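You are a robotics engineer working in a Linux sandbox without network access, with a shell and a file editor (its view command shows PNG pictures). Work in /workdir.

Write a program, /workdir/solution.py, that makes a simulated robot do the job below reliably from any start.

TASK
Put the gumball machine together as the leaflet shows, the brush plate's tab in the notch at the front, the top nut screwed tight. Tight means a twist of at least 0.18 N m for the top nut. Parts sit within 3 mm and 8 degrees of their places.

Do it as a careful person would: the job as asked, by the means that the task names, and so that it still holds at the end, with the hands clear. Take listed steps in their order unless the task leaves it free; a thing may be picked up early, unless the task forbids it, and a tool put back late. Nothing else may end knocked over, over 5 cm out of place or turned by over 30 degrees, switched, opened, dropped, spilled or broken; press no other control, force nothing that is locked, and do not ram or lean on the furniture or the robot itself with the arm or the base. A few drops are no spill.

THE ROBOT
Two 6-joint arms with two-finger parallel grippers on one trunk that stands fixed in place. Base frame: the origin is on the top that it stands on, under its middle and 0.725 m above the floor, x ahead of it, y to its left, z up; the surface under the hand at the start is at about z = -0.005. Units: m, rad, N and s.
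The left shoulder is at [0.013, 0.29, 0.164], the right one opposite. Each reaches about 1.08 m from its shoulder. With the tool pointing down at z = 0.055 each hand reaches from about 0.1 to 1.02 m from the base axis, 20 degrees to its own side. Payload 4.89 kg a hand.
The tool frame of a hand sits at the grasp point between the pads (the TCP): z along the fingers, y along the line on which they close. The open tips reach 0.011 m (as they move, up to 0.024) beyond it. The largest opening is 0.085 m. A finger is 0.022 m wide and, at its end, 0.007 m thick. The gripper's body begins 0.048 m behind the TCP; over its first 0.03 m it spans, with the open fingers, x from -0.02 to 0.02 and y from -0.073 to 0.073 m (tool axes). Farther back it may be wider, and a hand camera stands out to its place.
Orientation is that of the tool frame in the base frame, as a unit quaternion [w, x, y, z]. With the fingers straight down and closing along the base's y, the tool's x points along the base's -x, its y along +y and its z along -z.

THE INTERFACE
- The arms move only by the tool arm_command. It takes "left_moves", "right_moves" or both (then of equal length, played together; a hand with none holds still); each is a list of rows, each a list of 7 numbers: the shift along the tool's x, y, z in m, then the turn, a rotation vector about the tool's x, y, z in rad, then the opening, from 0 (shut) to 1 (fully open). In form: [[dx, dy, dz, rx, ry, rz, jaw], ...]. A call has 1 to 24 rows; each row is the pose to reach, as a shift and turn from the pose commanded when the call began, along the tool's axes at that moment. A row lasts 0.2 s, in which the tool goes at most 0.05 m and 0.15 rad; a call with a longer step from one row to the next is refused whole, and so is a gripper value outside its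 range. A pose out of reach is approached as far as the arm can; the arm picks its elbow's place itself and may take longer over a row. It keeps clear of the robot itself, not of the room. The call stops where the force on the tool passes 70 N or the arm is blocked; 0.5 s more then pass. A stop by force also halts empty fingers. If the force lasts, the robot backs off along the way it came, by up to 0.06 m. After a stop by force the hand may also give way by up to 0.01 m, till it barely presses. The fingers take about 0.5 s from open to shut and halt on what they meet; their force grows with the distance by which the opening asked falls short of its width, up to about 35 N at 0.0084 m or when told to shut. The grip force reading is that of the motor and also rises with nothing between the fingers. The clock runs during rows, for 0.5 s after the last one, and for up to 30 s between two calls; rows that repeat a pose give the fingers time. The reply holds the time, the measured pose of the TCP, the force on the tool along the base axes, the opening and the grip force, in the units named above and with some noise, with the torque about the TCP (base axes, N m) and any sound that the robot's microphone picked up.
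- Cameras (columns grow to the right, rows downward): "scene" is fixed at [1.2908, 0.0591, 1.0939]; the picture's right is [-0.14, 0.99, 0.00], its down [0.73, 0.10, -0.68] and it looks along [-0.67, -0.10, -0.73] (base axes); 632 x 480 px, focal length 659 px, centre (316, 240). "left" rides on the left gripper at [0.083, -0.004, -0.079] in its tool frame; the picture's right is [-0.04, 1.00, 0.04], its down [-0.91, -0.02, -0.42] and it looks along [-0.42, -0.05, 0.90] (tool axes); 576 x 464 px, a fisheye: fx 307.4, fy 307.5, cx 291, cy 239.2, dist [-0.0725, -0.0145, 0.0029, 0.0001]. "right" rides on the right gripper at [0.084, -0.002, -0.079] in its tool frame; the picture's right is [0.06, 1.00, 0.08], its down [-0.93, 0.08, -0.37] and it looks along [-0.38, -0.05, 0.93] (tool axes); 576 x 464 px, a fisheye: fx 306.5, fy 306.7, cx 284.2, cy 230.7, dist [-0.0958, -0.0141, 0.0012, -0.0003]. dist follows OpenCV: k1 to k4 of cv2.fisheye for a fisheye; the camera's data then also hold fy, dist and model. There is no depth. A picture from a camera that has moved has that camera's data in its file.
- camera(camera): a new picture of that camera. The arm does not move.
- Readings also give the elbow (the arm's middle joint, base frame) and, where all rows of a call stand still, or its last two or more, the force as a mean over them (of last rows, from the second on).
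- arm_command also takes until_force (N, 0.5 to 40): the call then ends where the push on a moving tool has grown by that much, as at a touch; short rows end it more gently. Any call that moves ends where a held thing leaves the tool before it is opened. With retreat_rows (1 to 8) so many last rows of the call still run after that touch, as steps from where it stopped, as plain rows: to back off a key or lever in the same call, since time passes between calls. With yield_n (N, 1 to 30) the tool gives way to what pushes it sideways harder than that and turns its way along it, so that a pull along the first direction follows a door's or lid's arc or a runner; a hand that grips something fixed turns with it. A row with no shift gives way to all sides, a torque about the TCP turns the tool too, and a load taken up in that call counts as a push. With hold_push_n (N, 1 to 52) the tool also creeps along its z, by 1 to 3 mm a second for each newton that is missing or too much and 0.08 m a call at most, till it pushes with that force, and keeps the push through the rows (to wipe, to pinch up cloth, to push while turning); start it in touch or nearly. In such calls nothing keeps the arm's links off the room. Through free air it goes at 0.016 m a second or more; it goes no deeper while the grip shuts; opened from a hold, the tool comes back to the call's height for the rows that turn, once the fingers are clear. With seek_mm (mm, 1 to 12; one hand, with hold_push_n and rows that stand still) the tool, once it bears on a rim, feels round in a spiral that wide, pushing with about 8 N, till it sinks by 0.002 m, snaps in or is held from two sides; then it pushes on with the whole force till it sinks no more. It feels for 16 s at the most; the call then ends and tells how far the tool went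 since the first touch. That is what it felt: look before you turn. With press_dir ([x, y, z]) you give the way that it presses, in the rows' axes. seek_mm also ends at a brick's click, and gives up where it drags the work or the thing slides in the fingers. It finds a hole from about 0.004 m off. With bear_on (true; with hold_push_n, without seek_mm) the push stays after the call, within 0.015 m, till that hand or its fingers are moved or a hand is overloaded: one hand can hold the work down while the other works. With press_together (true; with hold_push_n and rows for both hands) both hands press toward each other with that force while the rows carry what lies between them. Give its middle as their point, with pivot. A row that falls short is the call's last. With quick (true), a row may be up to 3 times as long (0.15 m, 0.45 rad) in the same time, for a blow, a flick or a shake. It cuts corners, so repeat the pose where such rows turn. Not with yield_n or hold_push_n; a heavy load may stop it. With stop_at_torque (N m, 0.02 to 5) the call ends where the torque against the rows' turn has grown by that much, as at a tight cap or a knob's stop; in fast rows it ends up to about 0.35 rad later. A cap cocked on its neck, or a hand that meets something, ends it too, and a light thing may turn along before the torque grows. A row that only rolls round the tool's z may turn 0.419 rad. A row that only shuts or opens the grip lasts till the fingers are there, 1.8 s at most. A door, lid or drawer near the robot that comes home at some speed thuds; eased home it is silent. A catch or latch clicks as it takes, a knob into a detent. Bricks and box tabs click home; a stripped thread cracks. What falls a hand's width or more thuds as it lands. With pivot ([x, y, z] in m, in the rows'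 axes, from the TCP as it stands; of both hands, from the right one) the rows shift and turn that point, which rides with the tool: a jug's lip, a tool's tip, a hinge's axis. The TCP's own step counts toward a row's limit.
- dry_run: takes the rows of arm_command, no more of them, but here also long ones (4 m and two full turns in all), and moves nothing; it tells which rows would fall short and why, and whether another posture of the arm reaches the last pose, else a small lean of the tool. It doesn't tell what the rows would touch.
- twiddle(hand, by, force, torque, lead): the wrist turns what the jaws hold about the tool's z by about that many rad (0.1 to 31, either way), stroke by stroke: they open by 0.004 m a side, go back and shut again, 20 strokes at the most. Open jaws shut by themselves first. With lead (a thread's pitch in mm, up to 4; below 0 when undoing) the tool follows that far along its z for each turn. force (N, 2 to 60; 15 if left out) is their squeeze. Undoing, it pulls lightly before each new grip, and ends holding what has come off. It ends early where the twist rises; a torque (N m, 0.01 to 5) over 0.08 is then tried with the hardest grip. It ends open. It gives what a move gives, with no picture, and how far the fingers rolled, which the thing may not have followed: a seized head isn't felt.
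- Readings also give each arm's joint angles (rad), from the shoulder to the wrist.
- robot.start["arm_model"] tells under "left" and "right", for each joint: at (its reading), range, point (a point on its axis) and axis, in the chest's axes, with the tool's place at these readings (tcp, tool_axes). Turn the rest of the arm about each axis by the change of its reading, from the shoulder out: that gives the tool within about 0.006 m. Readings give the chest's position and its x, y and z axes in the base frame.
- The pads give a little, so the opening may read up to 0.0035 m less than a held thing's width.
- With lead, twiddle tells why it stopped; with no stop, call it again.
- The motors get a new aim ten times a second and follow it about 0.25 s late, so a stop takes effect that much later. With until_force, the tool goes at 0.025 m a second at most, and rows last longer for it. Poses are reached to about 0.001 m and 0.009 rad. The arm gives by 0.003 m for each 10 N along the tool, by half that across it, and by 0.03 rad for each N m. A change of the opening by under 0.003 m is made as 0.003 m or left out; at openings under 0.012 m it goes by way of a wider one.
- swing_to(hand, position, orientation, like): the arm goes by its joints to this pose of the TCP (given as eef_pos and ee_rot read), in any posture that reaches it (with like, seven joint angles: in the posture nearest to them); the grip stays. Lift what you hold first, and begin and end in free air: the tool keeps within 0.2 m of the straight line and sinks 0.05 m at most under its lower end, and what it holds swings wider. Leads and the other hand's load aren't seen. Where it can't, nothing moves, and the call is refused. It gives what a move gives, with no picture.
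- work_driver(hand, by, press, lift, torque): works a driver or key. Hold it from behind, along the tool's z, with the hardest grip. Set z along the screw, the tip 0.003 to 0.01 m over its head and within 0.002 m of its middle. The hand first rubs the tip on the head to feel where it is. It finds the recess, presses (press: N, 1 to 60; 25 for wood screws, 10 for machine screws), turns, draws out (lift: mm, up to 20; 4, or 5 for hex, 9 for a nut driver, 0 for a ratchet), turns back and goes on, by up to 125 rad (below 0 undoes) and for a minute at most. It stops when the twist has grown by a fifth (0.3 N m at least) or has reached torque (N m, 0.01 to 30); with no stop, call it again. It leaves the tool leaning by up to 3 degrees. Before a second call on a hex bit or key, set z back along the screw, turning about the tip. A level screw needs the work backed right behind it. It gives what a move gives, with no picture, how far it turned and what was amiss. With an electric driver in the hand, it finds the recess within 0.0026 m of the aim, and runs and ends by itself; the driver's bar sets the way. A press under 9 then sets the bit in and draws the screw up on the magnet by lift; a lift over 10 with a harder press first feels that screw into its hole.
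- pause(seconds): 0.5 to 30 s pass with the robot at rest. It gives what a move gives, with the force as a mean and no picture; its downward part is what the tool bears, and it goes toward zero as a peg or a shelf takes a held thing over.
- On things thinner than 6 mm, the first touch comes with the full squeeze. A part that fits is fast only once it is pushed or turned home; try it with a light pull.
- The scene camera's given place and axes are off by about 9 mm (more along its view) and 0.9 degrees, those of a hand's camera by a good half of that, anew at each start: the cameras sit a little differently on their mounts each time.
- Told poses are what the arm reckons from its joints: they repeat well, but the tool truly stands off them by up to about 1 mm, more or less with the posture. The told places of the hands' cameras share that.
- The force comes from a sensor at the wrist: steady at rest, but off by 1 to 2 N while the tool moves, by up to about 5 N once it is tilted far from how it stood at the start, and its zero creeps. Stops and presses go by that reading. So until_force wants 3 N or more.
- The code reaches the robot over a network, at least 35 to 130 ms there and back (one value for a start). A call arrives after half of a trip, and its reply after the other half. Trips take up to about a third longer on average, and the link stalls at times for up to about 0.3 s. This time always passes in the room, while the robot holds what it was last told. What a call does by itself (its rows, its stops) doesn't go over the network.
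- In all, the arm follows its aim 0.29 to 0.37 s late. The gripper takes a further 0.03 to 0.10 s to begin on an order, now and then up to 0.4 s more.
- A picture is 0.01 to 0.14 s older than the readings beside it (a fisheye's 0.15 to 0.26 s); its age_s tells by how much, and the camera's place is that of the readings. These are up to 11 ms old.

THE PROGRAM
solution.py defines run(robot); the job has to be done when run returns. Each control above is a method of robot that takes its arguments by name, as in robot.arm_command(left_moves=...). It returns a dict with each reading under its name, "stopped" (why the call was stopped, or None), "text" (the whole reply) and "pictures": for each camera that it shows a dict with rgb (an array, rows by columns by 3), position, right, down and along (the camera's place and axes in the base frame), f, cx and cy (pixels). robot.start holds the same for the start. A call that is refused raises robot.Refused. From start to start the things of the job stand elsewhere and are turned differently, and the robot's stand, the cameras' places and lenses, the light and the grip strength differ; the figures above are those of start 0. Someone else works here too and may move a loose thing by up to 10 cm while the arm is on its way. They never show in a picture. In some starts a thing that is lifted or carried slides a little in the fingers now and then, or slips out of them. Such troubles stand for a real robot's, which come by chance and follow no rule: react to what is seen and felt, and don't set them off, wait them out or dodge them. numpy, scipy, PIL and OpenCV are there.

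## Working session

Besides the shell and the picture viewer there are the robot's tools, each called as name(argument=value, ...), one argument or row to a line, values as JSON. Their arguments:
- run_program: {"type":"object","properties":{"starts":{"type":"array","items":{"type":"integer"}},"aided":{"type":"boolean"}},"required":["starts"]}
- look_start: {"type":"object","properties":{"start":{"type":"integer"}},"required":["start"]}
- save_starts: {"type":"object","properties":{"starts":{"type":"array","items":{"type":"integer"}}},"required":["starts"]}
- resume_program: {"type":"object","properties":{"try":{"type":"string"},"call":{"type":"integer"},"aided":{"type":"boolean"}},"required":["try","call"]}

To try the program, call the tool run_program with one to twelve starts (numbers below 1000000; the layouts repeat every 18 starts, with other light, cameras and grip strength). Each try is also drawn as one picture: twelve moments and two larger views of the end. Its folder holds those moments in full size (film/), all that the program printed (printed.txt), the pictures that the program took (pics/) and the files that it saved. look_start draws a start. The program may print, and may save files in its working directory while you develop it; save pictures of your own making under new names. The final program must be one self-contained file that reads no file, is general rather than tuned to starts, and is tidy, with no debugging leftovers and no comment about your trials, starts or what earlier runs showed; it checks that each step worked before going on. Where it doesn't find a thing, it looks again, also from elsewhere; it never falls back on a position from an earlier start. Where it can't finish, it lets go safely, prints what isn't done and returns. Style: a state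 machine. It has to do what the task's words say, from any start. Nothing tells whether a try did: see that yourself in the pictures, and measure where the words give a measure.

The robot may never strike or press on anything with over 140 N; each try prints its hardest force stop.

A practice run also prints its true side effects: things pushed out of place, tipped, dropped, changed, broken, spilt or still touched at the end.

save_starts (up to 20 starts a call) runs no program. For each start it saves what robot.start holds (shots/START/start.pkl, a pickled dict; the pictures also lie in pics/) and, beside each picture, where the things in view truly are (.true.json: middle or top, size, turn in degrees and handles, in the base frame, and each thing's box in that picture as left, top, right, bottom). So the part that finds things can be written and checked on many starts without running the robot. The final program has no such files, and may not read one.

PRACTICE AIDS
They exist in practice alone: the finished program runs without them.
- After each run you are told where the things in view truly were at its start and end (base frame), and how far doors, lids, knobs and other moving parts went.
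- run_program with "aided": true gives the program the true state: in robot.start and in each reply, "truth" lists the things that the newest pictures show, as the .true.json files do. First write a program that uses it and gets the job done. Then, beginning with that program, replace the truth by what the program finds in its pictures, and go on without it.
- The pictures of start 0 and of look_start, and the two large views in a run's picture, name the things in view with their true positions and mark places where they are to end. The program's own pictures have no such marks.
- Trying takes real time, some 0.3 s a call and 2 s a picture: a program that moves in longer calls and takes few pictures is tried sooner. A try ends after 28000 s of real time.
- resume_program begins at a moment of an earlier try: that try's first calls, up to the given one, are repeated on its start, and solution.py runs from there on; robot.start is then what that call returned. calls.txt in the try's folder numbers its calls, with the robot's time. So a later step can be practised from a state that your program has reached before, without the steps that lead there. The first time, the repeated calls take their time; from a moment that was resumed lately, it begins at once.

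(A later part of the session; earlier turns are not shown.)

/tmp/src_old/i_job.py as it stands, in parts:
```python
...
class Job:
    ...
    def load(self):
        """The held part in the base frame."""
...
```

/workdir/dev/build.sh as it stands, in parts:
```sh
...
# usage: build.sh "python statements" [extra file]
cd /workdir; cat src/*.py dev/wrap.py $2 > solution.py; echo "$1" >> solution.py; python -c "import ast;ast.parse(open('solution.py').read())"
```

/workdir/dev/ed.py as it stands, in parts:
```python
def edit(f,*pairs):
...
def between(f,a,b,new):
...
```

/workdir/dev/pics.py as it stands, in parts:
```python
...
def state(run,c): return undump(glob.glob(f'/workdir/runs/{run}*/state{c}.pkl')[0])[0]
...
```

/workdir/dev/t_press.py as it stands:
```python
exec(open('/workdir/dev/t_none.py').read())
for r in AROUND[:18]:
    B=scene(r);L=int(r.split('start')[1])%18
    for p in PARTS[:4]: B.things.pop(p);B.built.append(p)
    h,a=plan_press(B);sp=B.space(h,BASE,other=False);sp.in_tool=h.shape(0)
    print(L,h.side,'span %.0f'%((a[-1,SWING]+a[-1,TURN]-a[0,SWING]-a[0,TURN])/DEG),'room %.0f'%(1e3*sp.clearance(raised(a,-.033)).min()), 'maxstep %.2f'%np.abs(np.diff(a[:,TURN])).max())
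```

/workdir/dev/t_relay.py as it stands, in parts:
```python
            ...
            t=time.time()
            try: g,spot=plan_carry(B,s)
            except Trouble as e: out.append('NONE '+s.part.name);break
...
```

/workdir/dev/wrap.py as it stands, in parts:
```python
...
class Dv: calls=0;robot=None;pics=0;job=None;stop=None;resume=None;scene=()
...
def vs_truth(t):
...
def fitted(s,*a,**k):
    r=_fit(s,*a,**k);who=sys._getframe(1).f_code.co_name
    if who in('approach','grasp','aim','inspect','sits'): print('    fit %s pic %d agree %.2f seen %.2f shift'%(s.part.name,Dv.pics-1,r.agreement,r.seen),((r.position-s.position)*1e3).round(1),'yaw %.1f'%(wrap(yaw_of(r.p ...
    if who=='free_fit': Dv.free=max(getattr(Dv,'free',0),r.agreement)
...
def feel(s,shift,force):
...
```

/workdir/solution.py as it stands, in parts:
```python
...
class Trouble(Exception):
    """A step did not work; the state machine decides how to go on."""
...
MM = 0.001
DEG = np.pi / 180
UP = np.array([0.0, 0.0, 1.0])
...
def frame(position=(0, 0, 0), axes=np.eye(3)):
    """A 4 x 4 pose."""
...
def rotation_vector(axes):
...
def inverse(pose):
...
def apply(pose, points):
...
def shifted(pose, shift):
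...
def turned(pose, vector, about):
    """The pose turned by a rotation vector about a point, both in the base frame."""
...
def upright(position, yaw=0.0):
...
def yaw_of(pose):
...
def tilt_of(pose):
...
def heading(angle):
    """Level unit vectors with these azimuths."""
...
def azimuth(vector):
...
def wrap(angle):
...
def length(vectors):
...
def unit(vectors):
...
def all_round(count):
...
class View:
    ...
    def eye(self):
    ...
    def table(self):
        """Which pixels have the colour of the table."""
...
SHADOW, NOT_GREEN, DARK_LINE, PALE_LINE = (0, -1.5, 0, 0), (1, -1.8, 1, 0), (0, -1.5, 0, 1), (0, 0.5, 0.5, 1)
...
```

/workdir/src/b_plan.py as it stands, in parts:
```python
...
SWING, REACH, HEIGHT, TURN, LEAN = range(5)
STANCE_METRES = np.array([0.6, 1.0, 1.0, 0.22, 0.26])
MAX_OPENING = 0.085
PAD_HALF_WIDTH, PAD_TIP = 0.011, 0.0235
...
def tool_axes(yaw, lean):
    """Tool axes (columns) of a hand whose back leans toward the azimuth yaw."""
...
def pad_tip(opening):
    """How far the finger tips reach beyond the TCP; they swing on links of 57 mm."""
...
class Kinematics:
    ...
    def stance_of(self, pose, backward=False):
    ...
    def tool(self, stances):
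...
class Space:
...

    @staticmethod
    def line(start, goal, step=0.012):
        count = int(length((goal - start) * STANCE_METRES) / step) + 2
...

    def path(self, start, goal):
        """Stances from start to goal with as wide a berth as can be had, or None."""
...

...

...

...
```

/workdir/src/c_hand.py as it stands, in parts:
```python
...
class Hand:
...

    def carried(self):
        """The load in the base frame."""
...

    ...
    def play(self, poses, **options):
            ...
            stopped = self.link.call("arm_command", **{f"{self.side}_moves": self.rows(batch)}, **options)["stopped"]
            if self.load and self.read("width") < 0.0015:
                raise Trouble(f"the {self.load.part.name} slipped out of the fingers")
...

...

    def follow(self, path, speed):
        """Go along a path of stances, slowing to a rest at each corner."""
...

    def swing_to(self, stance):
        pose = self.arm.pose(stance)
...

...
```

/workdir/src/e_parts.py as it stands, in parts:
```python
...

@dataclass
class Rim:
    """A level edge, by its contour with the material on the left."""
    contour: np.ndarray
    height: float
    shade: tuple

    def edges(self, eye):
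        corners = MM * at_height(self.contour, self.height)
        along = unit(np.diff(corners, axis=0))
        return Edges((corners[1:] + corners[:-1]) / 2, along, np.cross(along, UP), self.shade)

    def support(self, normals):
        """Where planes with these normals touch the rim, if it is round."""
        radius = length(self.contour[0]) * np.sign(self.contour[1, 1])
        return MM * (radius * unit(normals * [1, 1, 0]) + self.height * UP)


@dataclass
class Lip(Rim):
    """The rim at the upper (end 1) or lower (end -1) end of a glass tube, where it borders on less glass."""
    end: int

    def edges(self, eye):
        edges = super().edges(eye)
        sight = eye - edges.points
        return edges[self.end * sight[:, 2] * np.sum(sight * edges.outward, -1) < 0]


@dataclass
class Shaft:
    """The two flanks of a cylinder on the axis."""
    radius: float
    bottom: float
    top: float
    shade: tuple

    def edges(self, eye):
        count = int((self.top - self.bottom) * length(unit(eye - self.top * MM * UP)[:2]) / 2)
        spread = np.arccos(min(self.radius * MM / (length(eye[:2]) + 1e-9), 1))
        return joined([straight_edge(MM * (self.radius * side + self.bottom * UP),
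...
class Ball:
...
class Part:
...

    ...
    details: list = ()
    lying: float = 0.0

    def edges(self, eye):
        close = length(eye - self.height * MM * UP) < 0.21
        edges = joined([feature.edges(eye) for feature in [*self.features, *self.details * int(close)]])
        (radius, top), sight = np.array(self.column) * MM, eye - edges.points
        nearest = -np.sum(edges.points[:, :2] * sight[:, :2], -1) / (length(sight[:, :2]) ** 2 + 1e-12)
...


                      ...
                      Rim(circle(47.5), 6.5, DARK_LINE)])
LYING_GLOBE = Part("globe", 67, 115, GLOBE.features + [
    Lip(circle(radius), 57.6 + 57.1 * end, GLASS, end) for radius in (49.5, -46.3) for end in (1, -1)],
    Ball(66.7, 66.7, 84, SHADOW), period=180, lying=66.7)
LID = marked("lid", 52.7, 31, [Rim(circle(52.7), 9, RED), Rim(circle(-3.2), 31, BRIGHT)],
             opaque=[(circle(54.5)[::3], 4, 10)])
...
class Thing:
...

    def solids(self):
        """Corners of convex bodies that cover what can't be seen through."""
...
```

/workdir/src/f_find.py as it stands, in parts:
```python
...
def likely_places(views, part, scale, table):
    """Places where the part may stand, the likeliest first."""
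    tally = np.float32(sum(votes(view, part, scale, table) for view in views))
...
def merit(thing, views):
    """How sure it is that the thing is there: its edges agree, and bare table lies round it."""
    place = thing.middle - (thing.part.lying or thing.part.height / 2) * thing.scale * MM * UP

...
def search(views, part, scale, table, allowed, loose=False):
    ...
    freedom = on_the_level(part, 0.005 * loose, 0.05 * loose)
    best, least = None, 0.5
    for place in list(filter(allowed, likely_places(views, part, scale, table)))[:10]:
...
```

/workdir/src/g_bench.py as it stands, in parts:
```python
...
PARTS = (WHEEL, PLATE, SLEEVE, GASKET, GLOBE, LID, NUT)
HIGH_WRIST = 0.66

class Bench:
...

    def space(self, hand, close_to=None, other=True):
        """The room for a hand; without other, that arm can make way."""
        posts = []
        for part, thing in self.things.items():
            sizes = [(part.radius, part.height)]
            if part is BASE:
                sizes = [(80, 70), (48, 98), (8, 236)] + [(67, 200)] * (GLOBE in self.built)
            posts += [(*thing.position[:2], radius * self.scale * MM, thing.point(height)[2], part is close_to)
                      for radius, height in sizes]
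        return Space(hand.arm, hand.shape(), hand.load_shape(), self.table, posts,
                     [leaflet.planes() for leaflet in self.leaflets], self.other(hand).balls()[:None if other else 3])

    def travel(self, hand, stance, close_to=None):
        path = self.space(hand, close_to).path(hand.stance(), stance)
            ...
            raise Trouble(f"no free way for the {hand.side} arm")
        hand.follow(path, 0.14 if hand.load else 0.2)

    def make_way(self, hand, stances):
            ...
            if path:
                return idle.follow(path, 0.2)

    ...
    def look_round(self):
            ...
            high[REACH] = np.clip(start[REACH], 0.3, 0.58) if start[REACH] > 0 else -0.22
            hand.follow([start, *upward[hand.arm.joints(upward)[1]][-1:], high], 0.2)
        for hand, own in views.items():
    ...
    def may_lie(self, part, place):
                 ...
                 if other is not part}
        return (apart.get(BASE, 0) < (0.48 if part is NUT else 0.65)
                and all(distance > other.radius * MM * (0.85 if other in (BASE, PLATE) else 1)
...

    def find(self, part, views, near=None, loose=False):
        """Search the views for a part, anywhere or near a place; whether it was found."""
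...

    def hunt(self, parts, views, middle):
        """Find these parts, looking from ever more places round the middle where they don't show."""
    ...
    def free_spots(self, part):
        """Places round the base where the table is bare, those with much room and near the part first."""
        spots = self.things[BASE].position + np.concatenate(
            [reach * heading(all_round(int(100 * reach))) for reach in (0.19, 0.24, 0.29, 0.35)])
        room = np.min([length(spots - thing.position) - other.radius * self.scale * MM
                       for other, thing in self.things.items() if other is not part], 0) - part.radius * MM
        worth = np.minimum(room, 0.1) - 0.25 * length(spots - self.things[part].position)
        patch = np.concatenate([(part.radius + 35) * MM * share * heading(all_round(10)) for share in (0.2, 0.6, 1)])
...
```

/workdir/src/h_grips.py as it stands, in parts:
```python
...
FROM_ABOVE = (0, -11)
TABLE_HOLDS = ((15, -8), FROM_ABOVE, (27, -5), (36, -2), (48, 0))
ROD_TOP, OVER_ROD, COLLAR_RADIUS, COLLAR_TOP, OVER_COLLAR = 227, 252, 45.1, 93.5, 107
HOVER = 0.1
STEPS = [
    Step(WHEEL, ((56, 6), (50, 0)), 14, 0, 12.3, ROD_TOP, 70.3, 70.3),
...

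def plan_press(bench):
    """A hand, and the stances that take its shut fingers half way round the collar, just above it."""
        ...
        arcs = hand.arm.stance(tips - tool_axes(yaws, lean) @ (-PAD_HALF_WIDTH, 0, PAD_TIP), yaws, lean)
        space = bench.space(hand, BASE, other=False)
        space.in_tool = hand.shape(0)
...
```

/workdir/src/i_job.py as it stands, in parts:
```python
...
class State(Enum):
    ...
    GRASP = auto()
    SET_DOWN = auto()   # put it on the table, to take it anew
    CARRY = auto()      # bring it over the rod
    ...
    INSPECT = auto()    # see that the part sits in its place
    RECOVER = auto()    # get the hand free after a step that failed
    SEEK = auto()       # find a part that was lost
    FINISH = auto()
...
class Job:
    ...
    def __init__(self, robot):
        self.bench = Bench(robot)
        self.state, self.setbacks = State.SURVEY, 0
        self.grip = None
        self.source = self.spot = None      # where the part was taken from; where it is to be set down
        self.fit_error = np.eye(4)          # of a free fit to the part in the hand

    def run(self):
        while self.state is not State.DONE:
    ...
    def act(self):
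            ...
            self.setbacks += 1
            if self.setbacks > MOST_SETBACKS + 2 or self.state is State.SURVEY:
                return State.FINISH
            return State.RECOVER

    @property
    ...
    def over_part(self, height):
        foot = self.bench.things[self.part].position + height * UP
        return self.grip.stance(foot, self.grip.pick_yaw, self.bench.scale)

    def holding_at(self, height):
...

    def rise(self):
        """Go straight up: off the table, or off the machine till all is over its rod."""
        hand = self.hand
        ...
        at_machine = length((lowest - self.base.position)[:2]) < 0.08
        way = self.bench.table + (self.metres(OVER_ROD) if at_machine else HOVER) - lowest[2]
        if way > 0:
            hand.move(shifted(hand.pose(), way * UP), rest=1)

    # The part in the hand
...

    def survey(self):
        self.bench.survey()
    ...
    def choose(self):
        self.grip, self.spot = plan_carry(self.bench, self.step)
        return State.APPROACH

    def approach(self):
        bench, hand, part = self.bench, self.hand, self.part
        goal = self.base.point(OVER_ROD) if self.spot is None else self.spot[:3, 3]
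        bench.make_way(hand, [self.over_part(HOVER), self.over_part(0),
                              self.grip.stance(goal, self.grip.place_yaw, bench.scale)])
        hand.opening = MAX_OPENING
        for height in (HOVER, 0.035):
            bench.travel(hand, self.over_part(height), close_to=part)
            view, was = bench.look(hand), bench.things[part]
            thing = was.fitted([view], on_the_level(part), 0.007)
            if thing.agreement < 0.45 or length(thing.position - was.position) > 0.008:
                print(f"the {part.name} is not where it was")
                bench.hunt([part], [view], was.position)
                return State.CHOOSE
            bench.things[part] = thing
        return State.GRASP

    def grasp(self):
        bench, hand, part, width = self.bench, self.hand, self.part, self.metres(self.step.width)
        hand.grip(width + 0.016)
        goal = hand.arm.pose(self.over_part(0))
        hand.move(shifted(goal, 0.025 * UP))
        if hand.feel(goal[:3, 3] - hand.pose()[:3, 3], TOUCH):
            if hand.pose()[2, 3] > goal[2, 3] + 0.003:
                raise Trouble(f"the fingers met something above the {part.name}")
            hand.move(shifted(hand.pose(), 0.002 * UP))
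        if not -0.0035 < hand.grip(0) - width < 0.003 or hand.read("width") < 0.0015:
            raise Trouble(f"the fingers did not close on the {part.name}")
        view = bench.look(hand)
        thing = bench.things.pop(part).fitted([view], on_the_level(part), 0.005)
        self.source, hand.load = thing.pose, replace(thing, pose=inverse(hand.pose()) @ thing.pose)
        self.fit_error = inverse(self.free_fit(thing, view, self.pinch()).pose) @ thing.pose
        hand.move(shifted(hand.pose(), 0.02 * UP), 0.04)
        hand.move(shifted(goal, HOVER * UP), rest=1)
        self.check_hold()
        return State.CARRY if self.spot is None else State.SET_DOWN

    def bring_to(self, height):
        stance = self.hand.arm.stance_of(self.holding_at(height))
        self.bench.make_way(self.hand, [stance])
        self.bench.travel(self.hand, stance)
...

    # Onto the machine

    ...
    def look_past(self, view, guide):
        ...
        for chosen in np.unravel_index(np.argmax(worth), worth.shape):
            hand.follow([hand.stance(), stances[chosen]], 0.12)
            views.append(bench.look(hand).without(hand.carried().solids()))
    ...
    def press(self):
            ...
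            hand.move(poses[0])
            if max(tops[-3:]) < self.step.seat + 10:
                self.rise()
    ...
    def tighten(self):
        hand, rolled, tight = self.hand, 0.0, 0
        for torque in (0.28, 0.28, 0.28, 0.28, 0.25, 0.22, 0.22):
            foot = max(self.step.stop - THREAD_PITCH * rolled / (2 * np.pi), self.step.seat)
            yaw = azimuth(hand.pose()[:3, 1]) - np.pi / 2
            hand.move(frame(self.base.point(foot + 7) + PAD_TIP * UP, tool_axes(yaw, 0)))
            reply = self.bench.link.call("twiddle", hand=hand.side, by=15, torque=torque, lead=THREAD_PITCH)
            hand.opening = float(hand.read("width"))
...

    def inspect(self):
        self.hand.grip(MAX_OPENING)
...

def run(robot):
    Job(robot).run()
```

```bash
cd /workdir && python - <<'E'
exec(open('dev/ed.py').read())
edit('e_parts.py',('''LYING_GLOBE = Part("globe", 67, 115, GLOBE.features + [
    Lip(circle(radius), 57.6 + 57.1 * end, GLASS, end) for radius in (49.5, -46.3) for end in (1, -1)],
    Ball(66.7, 66.7, 84, SHADOW), period=180, lying=66.7)
''','''LYING_GLOBE = Part("globe", 76, 115, GLOBE.features + [Lip(circle(49.5), 57.6 + 57.1 * end, GLASS, end) for end in (1, -1)],
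                   Ball(66.7, 66.7, 84, SHADOW), period=180, lying=66.7)
'''),('''    def solids(self):''','''    def post(self):
        """An upright cylinder (x, y, radius, top) that covers it."""
        x, y, z = self.middle
        return x, y, self.part.radius * self.scale * MM, z + self.part.middle_height * self.scale * MM

    def solids(self):'''),('''    lying: float = 0.0
''','''    lying: float = 0.0

    @property
    def middle_height(self):
        return self.lying or self.height / 2
'''))
edit('f_find.py',('(thing.part.lying or thing.part.height / 2)','thing.part.middle_height'),
('best, least = None, 0.5','best, least = None, 0.45 if part.lying else 0.5'))
between('b_plan.py','    def path(self, start, goal):','    @staticmethod\n    def arch','''    def checker(self, start, goal, berth):
        """A test of stances on a way between two ends, near which the berth may be narrower."""
        ends = np.array([start, goal])
        room = self.gaps(ends).min(1)

        def passable(stances):
            apart = length((stances[:, None] - ends) * STANCE_METRES)
            needed = np.minimum(berth, np.min(room - 0.003 + 0.25 * np.maximum(apart - 0.05, 0), 1))
            return (np.all(np.abs(np.diff(stances, axis=0)) < 1)
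                    and np.all((self.clearance(stances) >= needed) | (apart[:, 0] < 0.02)))
        return passable

    def path(self, start, goal):
        """Stances from start to goal with as wide a berth as can be had, or None."""
        if self.clearance(goal) < 0:
            return None

        def free(first, second):
            return passable(self.line(first, second))

        for berth, search in ((0.04, self.arch), (0.025, self.arch), (0.025, self.tree),
                              (0.012, self.arch), (0.012, self.tree), (0.002, self.tree)):
            passable = self.checker(start, goal, berth)
            path = search(start, goal, free)
            if path:
                return self.shortened(path, free)
        return None

''')
between('c_hand.py','    def follow(self','    def swing_to','''    def stances_for(self, places):
        """The stances that bring the load's foot to these places (x, y, z, the hand's yaw and lean)."""
        yaws, leans = places[:, 3], places[:, 4]
        return self.arm.stance(places[:, :3] - tool_axes(yaws, leans) @ self.load.position, yaws, leans)

    def follow(self, path, to_stances=np.asarray):
        """Go along a path, slowing to a rest at each corner."""
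        poses, speed = [], 0.13 if self.load else 0.2
        for first, second in itertools.pairwise(path):
            stances = to_stances(np.linspace(first, second, 21))
            tcp, axes = self.arm.tool(stances)
            turns = rotation_vector(axes[1:] @ axes[:-1].transpose(0, 2, 1))
            count = int(20 * max(length(np.diff(tcp, axis=0)).max() / (0.2 * speed),
                                 length(turns).max() / (0.65 * speed),
                                 np.abs(np.diff(stances[:, SWING])).max() / (0.5 * speed))) + 1
            shares = np.cumsum([0.5] + [1] * (count - 1) + [0.35, 0.15, 0]) / count
            poses += map(self.arm.pose, to_stances(first + np.outer(shares, second - first)))
        self.play(poses + poses[-1:])

''')
edit('c_hand.py',('''if self.load and self.read("width") < 0.0015:''','if self.load and self.shut():'),('''    def carried(self):''','''    def shut(self):
        return self.read("width") < 0.0015

    def carried(self):'''))
edit('g_bench.py',('''    def space(self, hand, close_to=None, other=True):
        """The room for a hand; without other, that arm can make way."""
        posts = []
        for part, thing in self.things.items():
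            sizes = [(part.radius, part.height)]
            if part is BASE:
                sizes = [(80, 70), (48, 98), (8, 236)] + [(67, 200)] * (GLOBE in self.built)
            posts += [(*thing.position[:2], radius * self.scale * MM, thing.point(height)[2], part is close_to)
                      for radius, height in sizes]
''','''    def space(self, hand, close_to=(), other=True):
        """The room for a hand that is to come close to some parts; without other, that arm can make way."""
        posts = [(*thing.post(), part in close_to) for part, thing in self.things.items() if part is not BASE]
        if BASE in self.things:
            base = self.things[BASE]
            posts += [(*base.position[:2], radius * self.scale * MM, base.point(height)[2], BASE in close_to)
                      for radius, height in [(80, 70), (48, 98), (8, 236)] + [(67, 200)] * (GLOBE in self.built)]
'''),('def travel(self, hand, stance, close_to=None):','def travel(self, hand, stance, close_to=()):'),
('''        hand.follow(path, 0.14 if hand.load else 0.2)
''','''        hand.follow(path)

    def carry(self, hand, goal, keep_off):
        """Take the load to a tool pose: low over the table where there is room, and up only that far from it."""
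        ends = hand.stance(), hand.arm.stance_of(goal)
        first, last = (np.array([*apply(hand.arm.pose(end), hand.load.position), end[SWING] + end[TURN], end[LEAN]])
                       for end in ends)
        keep_off = min(keep_off, length((first - last)[:2]))
        passable = self.space(hand, other=False).checker(*ends, 0.015)
        for height, aside, share, lean in itertools.product(
                (LOW, 0.07, 0.11, 0.16), (0, 0.6, -0.6, 1.2, -1.2), (1, 0.5, 0), (90 * DEG, 49 * DEG)):
            beside = (last[:3] + keep_off * heading(azimuth(first - last) + aside))[:2]
            level, yaw, lean = self.table + height, first[3] + share * (last - first)[3], min(lean, last[4])
            route = np.array([first, (*first[:2], level, first[3], lean), (*beside, level, yaw, lean),
                              (*beside, last[2], yaw, lean), last])
            route = route[[True, *(np.abs(np.diff(route[:-1], axis=0)).max(1) > 0.02), True]]
            stances = hand.stances_for(np.concatenate([np.linspace(*leg, 30) for leg in itertools.pairwise(route)]))
            if passable(stances):
                self.make_way(hand, stances[::-15][::-1])
                if self.space(hand).checker(*ends, 0.015)(stances):
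                    return hand.follow(route, hand.stances_for)
        self.make_way(hand, ends[1:])
        self.travel(hand, ends[1])
'''),('idle.follow(path, 0.2)','idle.follow(path)'),('high], 0.2)','high])'),
('HIGH_WRIST = 0.66','HIGH_WRIST, HOVER, LOW = 0.66, 0.1, 0.04'),
('''< (0.48 if part is NUT else 0.65)''','''< {NUT: 0.48, GLOBE: 1.2}.get(part, 0.65)'''))
between('g_bench.py','    def find(self, part','    def hunt(','''    def on_machine(self, point):
        return length((point - self.things[BASE].position)[:2]) < 0.06

    def find(self, part, views, loose=False):
        """Search the views for a part on the table; whether it was found."""
        found = [search(views, looks, self.scale, self.table, lambda place: self.may_lie(part, place), loose)
                 for looks in [part] + [LYING_GLOBE] * (part is GLOBE)]
        if any(found):
            self.things[part] = max(filter(None, found), key=lambda thing: merit(thing, nearest_views(views, thing)))
        return any(found)

''')
edit('g_bench.py',('''        spots = self.things[BASE].position + np.concatenate(
            [reach * heading(all_round(int(100 * reach))) for reach in (0.19, 0.24, 0.29, 0.35)])
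''','''        base, here = self.things[BASE].position, np.append(self.things[part].middle[:2], self.table)
        spots = np.concatenate([centre + reach * heading(all_round(1 + int(100 * reach)))
                                for centre, reaches in ((base, (0.19, 0.24, 0.29, 0.35)), (here, (0, 0.06, 0.12)))
                                for reach in reaches])
'''),('length(spots - self.things[part].position)','length(spots - here)'),('"""Places round the base where','"""Places where'))

between('h_grips.py','@dataclass\nclass Grip:','def plan_press','''@dataclass
class Grip:
    """A way to carry a step's part.

    side tells on which side of a ring's axis the hand is; tip is how far the part leans where it is picked up.
    """
    hand: Hand
    step: Step
    hold: tuple
    side: int
    pick_yaw: float = 0.0
    place_yaw: float = 0.0
    tip: float = 0.0
    room: float = 0.0

    @property
    def lean(self):
        return self.hold[0] * DEG

    @property
    def way_out(self):
        return unit(0.7 * UP - tool_axes(self.pick_yaw, self.tip)[:, 2])

    def stance(self, foot, yaw, scale, tip=0.0):
        """The stances that hold the part with its foot there; foot, yaw and tip broadcast."""
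        sense, step = -1 if self.lean < 0 else 1, self.step
        corner = (-sense * PAD_HALF_WIDTH, -self.side * step.aside * scale * MM, pad_tip(step.width * scale * MM))
        place = foot + tool_axes(yaw, tip) @ (sense * self.hold[1] * MM, 0, -step.low * scale * MM)
        return self.hand.arm.stance(place - tool_axes(yaw, self.lean + tip) @ corner, yaw, self.lean + tip)

    def clearance(self, bench, close_to, stances):
        space = bench.space(self.hand, close_to, other=False)
        space.in_tool = self.hand.shape(self.step.width * MM + 0.014)
        return space.clearance(stances).min(0)


def room_at(bench, grip, foot, yaws):
    """For each yaw, the least clearance of a grip at a place of the part's foot and over it; and those stances."""
    close_to, above = [grip.step.part], foot + HOVER * UP
    if bench.on_machine(foot):
        close_to, above = close_to + [BASE], bench.things[BASE].point(OVER_ROD + 15)
    stances = grip.stance(np.array([foot, above])[:, None], yaws, bench.scale)
    return grip.clearance(bench, close_to, stances), stances


def best_grip(bench, step, source, spot=None, failed=()):
    """The best grip with which one hand takes the part from a pose to its seat, or to a spot on the table."""
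    yaws, target, holds = all_round(48), spot, TABLE_HOLDS
    if spot is None:
        target, holds = shifted(bench.things[BASE].pose, step.stop * bench.scale * MM * UP), step.holds
    turns = yaws
    if step.part.period:
        turns = yaw_of(target) - yaw_of(source) + np.arange(0, 360, step.part.period) * DEG
    best, best_worth = None, -np.inf
    for hand, hold, side in itertools.product(bench.hands, holds, (1, -1) if step.aside else (0,)):
        grip = Grip(hand, step, hold, side)
        pick_room, picks = room_at(bench, grip, source[:3, 3], yaws)
        place_room, places = room_at(bench, grip, target[:3, 3], yaws + turns[0])
        ends = (np.arange(48)[:, None] + np.rint((turns - turns[0]) / yaws[1]).astype(int)) % 48
        room = np.minimum(pick_room[:, None], place_room[ends])
        pick_turn, place_turn = picks[0, :, TURN, None], places[0, ends, TURN]
        worth = (np.minimum(room, 0.035) + 4 * np.minimum(room, 0.01) + 0.1 * np.minimum(place_room[ends], 0.06)
                 - (0.012 if spot is None else 0.001) * holds.index(hold)
                 - 0.001 * (np.abs(pick_turn - place_turn) + 0.5 * pick_turn ** 2 + place_turn ** 2)
                 - 0.03 * np.maximum(1 - hand.arm.joints(places[1])[0][ends, 2], 0) - 1.0 * (room < 0.001)
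                 - 0.015 * sum(np.exp(-4 * wrap(yaws[:, None] - old.pick_yaw) ** 2)
                               + np.exp(-4 * wrap(yaws[:, None] + turns - old.place_yaw) ** 2)
                               for old in failed if old.hand is hand))
        pick, turn = np.unravel_index(np.argmax(worth), worth.shape)
        if room[pick, turn] >= 0.001 and worth[pick, turn] > best_worth:
            best = replace(grip, pick_yaw=yaws[pick], place_yaw=yaws[pick] + turns[turn], room=room[pick, turn])
            best_worth = worth[pick, turn]
    return best


def plan_carry(bench, step, failed):
    """A grip unlike those that failed, and the spot where the part is first set down for a better grip (or None)."""
    source = bench.things[step.part].pose
    direct = best_grip(bench, step, source, failed=failed)
    plans = [(direct.room + 0.003, direct, None)] if direct else []
    if not direct or direct.room < 0.007:
        in_place = best_grip(bench, step, source, source)
        turns = {0: [0], 120: [0, 40, -40], 360: [0, 70, -70, 140, -140]}[step.part.period] if in_place else []
        for place, turn in itertools.product(itertools.islice(bench.free_spots(step.part), 24), turns):
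            spot = upright(place, yaw_of(source) + turn * DEG)
            second = best_grip(bench, step, spot)
            first = second and second.room > 0.001 + 0.009 * bool(direct) and best_grip(bench, step, source, spot, failed)
            if first:
                plans.append((min(first.room, second.room - 0.006), first, spot))
                if plans[-1][0] > min(0.01, in_place.room - 0.002):
                    break
    if not plans:
        raise Trouble(f"no hand can take the {step.part.name} to the machine")
    return max(plans, key=lambda plan: plan[0])[1:]


def plan_righting(bench, step, failed):
    """A grip on either neck of a globe that lies on its side, and a spot on which that grip can stand it up."""
    globe, half, plans = bench.things[GLOBE], GLOBE.middle_height * bench.scale * MM, []
    spots = np.array([*itertools.islice(bench.free_spots(GLOBE), 12), (*globe.middle[:2], bench.table)])
    for hand, (lean, past), sense, side, end in itertools.product(bench.hands, RIGHTING_HOLDS, *[(1, -1)] * 3):
        axis = end * globe.pose[:3, 2]
        yaw = azimuth(-sense * axis)
        grip = Grip(hand, step, (sense * lean, past), side, yaw, yaw, -sense * np.arccos(axis[2]))
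        tips = grip.tip * np.array([1, 1, *np.linspace(1, 0, 7)])
        middles = globe.middle + np.array([HOVER * grip.way_out, 0 * UP] + [LOW * UP] * 7)
        turning = grip.stance(middles + half * tool_axes(yaw, tips)[..., 2], yaw, bench.scale, tips)
        room = np.minimum(grip.clearance(bench, [GLOBE], turning),
                          grip.clearance(bench, [GLOBE], grip.stance(spots[None], yaw, bench.scale)))
        worth = (np.minimum(room, 0.02) - 0.0005 * np.arange(len(spots)) - 0.0003 * abs(lean - 42)
                 - 0.001 * np.abs(turning[:, TURN]).max()
                 - 0.01 * sum((old.hand, old.hold, old.side) == (hand, grip.hold, side) for old in failed))
        plans += [(worth[at], grip, upright(spots[at])) for at in np.flatnonzero(room > 0)]
    if not plans:
        raise Trouble("no hand can stand the globe up")
    return max(plans, key=lambda plan: plan[0])[1:]


''')
edit('h_grips.py',('HOVER = 0.1\n',''),('bench.space(hand, BASE, other','bench.space(hand, [BASE], other'),
('(48, 0))\n','(48, 0))\nRIGHTING_HOLDS = ((42, -1), (58, 5), (28, -5))\n'))

edit('i_job.py',('''    SET_DOWN = auto() ''','''    STAND_UP = auto()   # turn a globe upright that lay on its side
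    SET_DOWN = auto() '''),
('''        self.state, self.setbacks = State.SURVEY, 0
        self.grip = None
        self.source = self.spot = None      # where the part was taken from; where it is to be set down
''','''        self.state, self.setbacks = State.SURVEY, 0
        self.grip, self.failed = None, []   # the grip in use; those that came to nothing on this part
        self.spot = None                    # where the part is to be set down; None: it goes on the machine
        self.way_back = None                # the spot and the yaw at which it was taken off the table
        self.lost_at = None
'''),
('''            if self.setbacks > MOST_SETBACKS + 2 or self.state is State.SURVEY:
                return State.FINISH
            return State.RECOVER
''','''            if self.setbacks > MOST_SETBACKS + 2 or self.grip is None:
                return State.FINISH
            self.failed.append(self.grip)
            return State.RETRY if self.state in (State.LOWER, State.SCREW) and self.setbacks % 2 else State.RECOVER
'''),
('''    RECOVER = auto()    # get the hand free after a step that failed
''','''    RETRY = auto()      # lift the part off the machine, to aim anew
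    RECOVER = auto()    # get the hand free after a step that failed
'''),
('''        foot = self.bench.things[self.part].position + height * UP
        return self.grip.stance(foot, self.grip.pick_yaw, self.bench.scale)
''','''        grip, middle = self.grip, self.bench.things[self.part].middle
        foot = middle + self.metres(self.part.middle_height) * tool_axes(grip.pick_yaw, grip.tip)[:, 2]
        return grip.stance(foot + height * grip.way_out, grip.pick_yaw, self.bench.scale, grip.tip)
'''),
('''    def rise(self):
        """Go straight up: off the table, or off the machine till all is over its rod."""''','''    def rise(self, **options):
        """Go straight up: off the table, or off the machine till all is over its rod; whether it was stopped."""'''),
('''        way = self.bench.table + (self.metres(OVER_ROD) if at_machine else HOVER) - lowest[2]
        if way > 0:
            hand.move(shifted(hand.pose(), way * UP), rest=1)
''','''        way = self.bench.table + (self.metres(OVER_ROD) if at_machine else LOW if hand.load else 0.15) - lowest[2]
        return way > 0.002 and hand.move(shifted(hand.pose(), way * UP), rest=1, **options)
'''),
('''        self.grip, self.spot = plan_carry(self.bench, self.step)
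''','''        plan = plan_righting if self.bench.things[self.part].part.lying else plan_carry
        self.grip, self.spot = plan(self.bench, self.step, self.failed)
'''),('stances[chosen]], 0.12)','stances[chosen]])'))
between('i_job.py','    def approach(self):','    # Onto the machine','''    def approach(self):
        bench, hand, part = self.bench, self.hand, self.part
        goal = self.base.point(OVER_ROD) if self.spot is None else self.spot[:3, 3]
        bench.make_way(hand, [self.over_part(HOVER), self.over_part(0),
                              self.grip.stance(goal, self.grip.place_yaw, bench.scale)])
        hand.opening = MAX_OPENING
        if bench.on_machine(bench.things[part].position):
            bench.travel(hand, self.over_part((self.base.point(OVER_ROD) - bench.things[part].position)[2]))
            return State.GRASP
        for height in (HOVER, 0.035):
            bench.travel(hand, self.over_part(height), [part])
            view, was = bench.look(hand), bench.things[part]
            thing = was.fitted([view], on_the_level(was.part), 0.007)
            if thing.agreement < (0.3 if self.grip.tip else 0.45) or length(thing.middle - was.middle) > 0.008:
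                print(f"the {part.name} is not where it was")
                bench.hunt([part], [view], np.append(was.middle[:2], bench.table))
                return State.CHOOSE
            if self.grip.tip:
                break
            bench.things[part] = thing
        return State.GRASP

    def grasp(self):
        bench, hand, part, width = self.bench, self.hand, self.part, self.metres(self.step.width)
        hand.grip(width + 0.016)
        goal = hand.arm.pose(self.over_part(0))
        hand.move(shifted(goal, 0.025 * self.grip.way_out))
        if hand.feel(goal[:3, 3] - hand.pose()[:3, 3], TOUCH):
            if length((hand.pose() - goal)[:3, 3]) > 0.003:
                raise Trouble(f"the fingers met something on their way to the {part.name}")
            hand.move(shifted(hand.pose(), 0.002 * self.grip.way_out))
        if not -0.0035 < hand.grip(0) - width < 0.003 or hand.shut():
            raise Trouble(f"the fingers did not close on the {part.name}")
        thing = bench.things.pop(part)
        hand.load = replace(thing, pose=inverse(hand.pose()) @ thing.pose)
        if self.grip.tip:
            return State.STAND_UP
        view = bench.look(hand)
        thing = thing.fitted([view], on_the_level(part), 0.005)
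        hand.load = replace(thing, pose=inverse(hand.pose()) @ thing.pose)
        self.fit_error = inverse(self.free_fit(thing, view, self.pinch()).pose) @ thing.pose
        if not bench.on_machine(thing.position):
            self.way_back = thing.pose, self.grip.pick_yaw
        hand.move(shifted(hand.pose(), 0.015 * UP), 0.04)
        self.rise()
        self.check_hold()
        return State.CARRY if self.spot is None else State.SET_DOWN

    def stand_up(self):
        hand, turn = self.hand, -self.grip.tip * self.hand.pose()[:3, 1]
        self.grip.tip, self.way_back = 0.0, (self.spot, self.grip.place_yaw)
        middle = hand.carried().middle
        foot = frame(middle - self.metres(GLOBE.middle_height) * UP)
        hand.load = Thing(GLOBE, inverse(turned(hand.pose(), turn, middle)) @ foot, self.bench.scale)
        hand.move(shifted(hand.pose(), LOW * UP), 0.05)
        hand.play([turned(hand.pose(), share * turn, hand.carried().middle) for share in np.linspace(0, 1, 24)])
        return State.SET_DOWN

    def let_go(self):
        self.hand.load = None
        self.hand.move(shifted(self.hand.pose(), 0.0005 * UP))
        self.hand.grip(self.metres(self.step.width) + 0.012)

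    def set_down(self):
        self.bench.carry(self.hand, self.holding_at(LOW / self.metres(1)), 0)
        with contextlib.suppress(Trouble):
            self.check_hold()
        self.hand.move(self.holding_at(30), rest=1)
        if not self.hand.feel(-self.metres(38) * UP, TOUCH):
            raise Trouble(f"the {self.part.name} met no table")
        thing = self.hand.carried()
        self.lost_at = np.append(thing.position[:2], self.bench.table)
        self.bench.things[self.part] = replace(thing, pose=upright(self.lost_at, yaw_of(thing.pose)))
        self.let_go()
        self.rise()
        return State.SEEK if self.setbacks else State.CHOOSE

    def carry(self):
        self.bench.carry(self.hand, self.holding_at(OVER_ROD), self.metres(BASE.radius + self.part.radius + 30))
        return State.AIM

''')
between('i_job.py','    def inspect(self):','def run(robot)','''    def sits(self, thing):
        """Whether a part was seen to be in its place."""
        error, likenesses = inverse(self.seated(self.step).pose) @ thing.pose, 360 / (self.part.period or 1)
        return (thing.agreement > 0.35 and length(error[:3, 3]) < 0.003 and tilt_of(error) < 5 * DEG
                and abs(wrap(likenesses * yaw_of(error))) < likenesses * 6 * DEG)

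    def inspect(self):
        self.hand.grip(MAX_OPENING)
        seen = self.seated(self.step).fitted([self.bench.look(self.hand)], on_the_level(self.part), 0.003)
        if not self.sits(seen):
            raise Trouble(f"the {self.part.name} does not show in its place")
        return State.NEXT

    def next(self):
        self.bench.things.pop(self.part, None)
        self.bench.built.append(self.part)
        self.setbacks, self.failed = 0, []
        return State.CHOOSE if len(self.bench.built) < len(STEPS) else State.FINISH

    # When a step has failed

    def retry(self):
        if not self.hand.load or self.hand.shut() or self.rise(until_force=10):
            return State.RECOVER
        return State.AIM

    def recover(self):
        hand = self.hand
        if hand.load and not hand.shut() and not self.rise(until_force=10):
            self.spot, yaw = self.way_back
            self.grip = replace(self.grip, place_yaw=yaw)
            return State.SET_DOWN
        last_seen = hand.carried() if hand.load else self.bench.things.get(self.part, self.base)
        self.lost_at = np.append(last_seen.middle[:2], self.bench.table)
        if hand.opening < MAX_OPENING:
            self.let_go()
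            hand.move(shifted(hand.pose(), 0.03 * self.grip.way_out))
            self.rise()
            hand.grip(MAX_OPENING)
        return State.SEEK

    def find_on_machine(self, views):
        """The part as it lies on its seat, or has stuck above that."""
        seated, step = self.seated(self.step), self.step
        heights = np.arange(0, {GASKET: 25, GLOBE: 18}.get(self.part, 8), 3.5)
        guesses = [replace(seated, pose=seated.pose @ upright(self.metres(height) * UP, yaw * DEG))
                   for height in heights for yaw in np.arange(0, step.part.period or 1, 6)]
        thing = max(guesses, key=lambda guess: guess.promise(views, 0.002))
        turns = 0.05 * np.diag([self.part is not NUT] * 2 + [bool(self.part.period)])
        for reach in (0.01 if step.aside else 0.002, 0):
            thing = thing.fitted(views, may_move(0.005 * np.eye(3), turns), reach)
        return thing

    def seek(self):
        if self.setbacks > MOST_SETBACKS:
            return State.FINISH
        bench, part = self.bench, self.part
        views = bench.check_base(self.step.seat + part.middle_height)
        if not bench.find(part, views):
            thing = self.find_on_machine(views)
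            if thing.agreement > 0.45:
                offset = apply(inverse(self.base.sized), thing.position) / MM
                if part in (GASKET, NUT) and length(offset[:2]) < 4 and offset[2] < self.step.stop + 1.5:
                    bench.things.pop(part, None)
                    return State.PRESS if part is GASKET else State.TIGHTEN
                bench.things[part] = thing
                return State.NEXT if self.sits(thing) else State.CHOOSE
        bench.track_down(part, views, self.lost_at)
        return State.CHOOSE

    def finish(self):
        for hand in self.bench.hands:
            with contextlib.suppress(Trouble):
                if hand.load:
                    hand.feel((self.bench.table - 0.005 - hand.carried().position[2]) * UP, TOUCH)
                    self.let_go()
                    self.rise()
                self.bench.draw_in(hand)
        missing = [part.name for part in PARTS if part not in self.bench.built]
        print("not fitted: " + ", ".join(missing) if missing else "the gumball machine is put together")
        return State.DONE


''')
edit('i_job.py',('''    RETRY = auto() ''','''    NEXT = auto()       # go on to the next part
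    RETRY = auto() '''),('max(tops[-3:])','max(tops[-2:])'),
('''                bench.hunt([part], [view], np.append(was.middle[:2], bench.table))
''','''                bench.track_down(part, [view], np.append(was.middle[:2], bench.table))
'''),
('''        hand, rolled, tight = self.hand, 0.0, 0
''','''        hand, rolled, tight = self.hand, 0.0, 0
        if length((hand.pose()[:3, 3] - self.base.position)[:2]) > 0.005 or abs(hand.stance()[LEAN]) > 0.1:
            above = self.grip.stance(self.base.point(OVER_ROD + 15), self.grip.place_yaw, self.bench.scale)
            self.bench.make_way(hand, [above])
            self.bench.travel(hand, above)
'''))
edit('g_bench.py',('''    def survey(self):''','''    def track_down(self, part, views, middle):
        """Find a part that has moved, and make sure of it in two new views."""
        for _ in range(3):
            self.hunt([part], views, middle)
            views = self.look_twice(self.things[part].middle, 0.3)
            if self.find(part, views):
                return
        raise Trouble(f"the {part.name} does not show clearly")

    def look_twice(self, point, distance):
        first = self.look_at(point, distance)
        return [first, self.look_at(point, distance, taken=[first])]

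    def check_base(self, height):
        """Make sure of the base's place; two views of the machine, aimed at that height."""
        views = self.look_twice(self.things[BASE].point(height), 0.29)
        base = self.things[BASE].fitted(views, on_the_level(BASE), 0.012)
        if base.agreement < (0.25 if GLOBE in self.built else 0.4):
            return self.measure_base()
        self.things[BASE] = base
        return views

    def survey(self):'''))
s=open('dev/wrap.py').read()
s=s.replace("'inspect','sits'","'inspect','find_on_machine','check_base'")
s+='''
_follow=Hand.follow
def follow(s,path,*a):
    if s.load and sys._getframe(1).f_code.co_name!='look_past': print('    route',np.array(path)[:,:4].round(2).tolist() if a else 'planner')
    return _follow(s,path,*a)
Hand.follow=follow
_find=Bench.find
def find(s,part,views,*a,**k):
    r=_find(s,part,views,*a,**k)
    if Dv.job and Dv.job.state.name!='SURVEY': t=s.things.get(part);print('    find',part.name,'pic',Dv.pics-1,r and ('%.2f'%t.agreement,t.part.lying,t.middle,t.pose[:3,2],vs_truth(t)))
    return r
Bench.find=find
'''
open('dev/wrap.py','w').write(s)
E
sed -i 's/plan_carry(B,s)/plan_carry(B,s,[])/' dev/t_relay.py; sed -i 's/space(h,BASE/space(h,[BASE]/' dev/t_press.py; python dev/t_relay.py 4 10; dev/build.sh ""; python -m pyflakes solution.py 2>/dev/null | head
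```

```text
4 whR15:29->(0.35,-0.15) whR56:39 plR50:11 slL31:28 gaR42:7 glR42:62 liR35:35 nuL0:38->(0.70,0.03) nuR0:21
10 whR27:4->(0.38,-0.13) whL56:35 plL15:34->(0.83,-0.04) plL50:25 slR31:38 gaR42:14 glR42:55 liR0:35 nuR0:30
```

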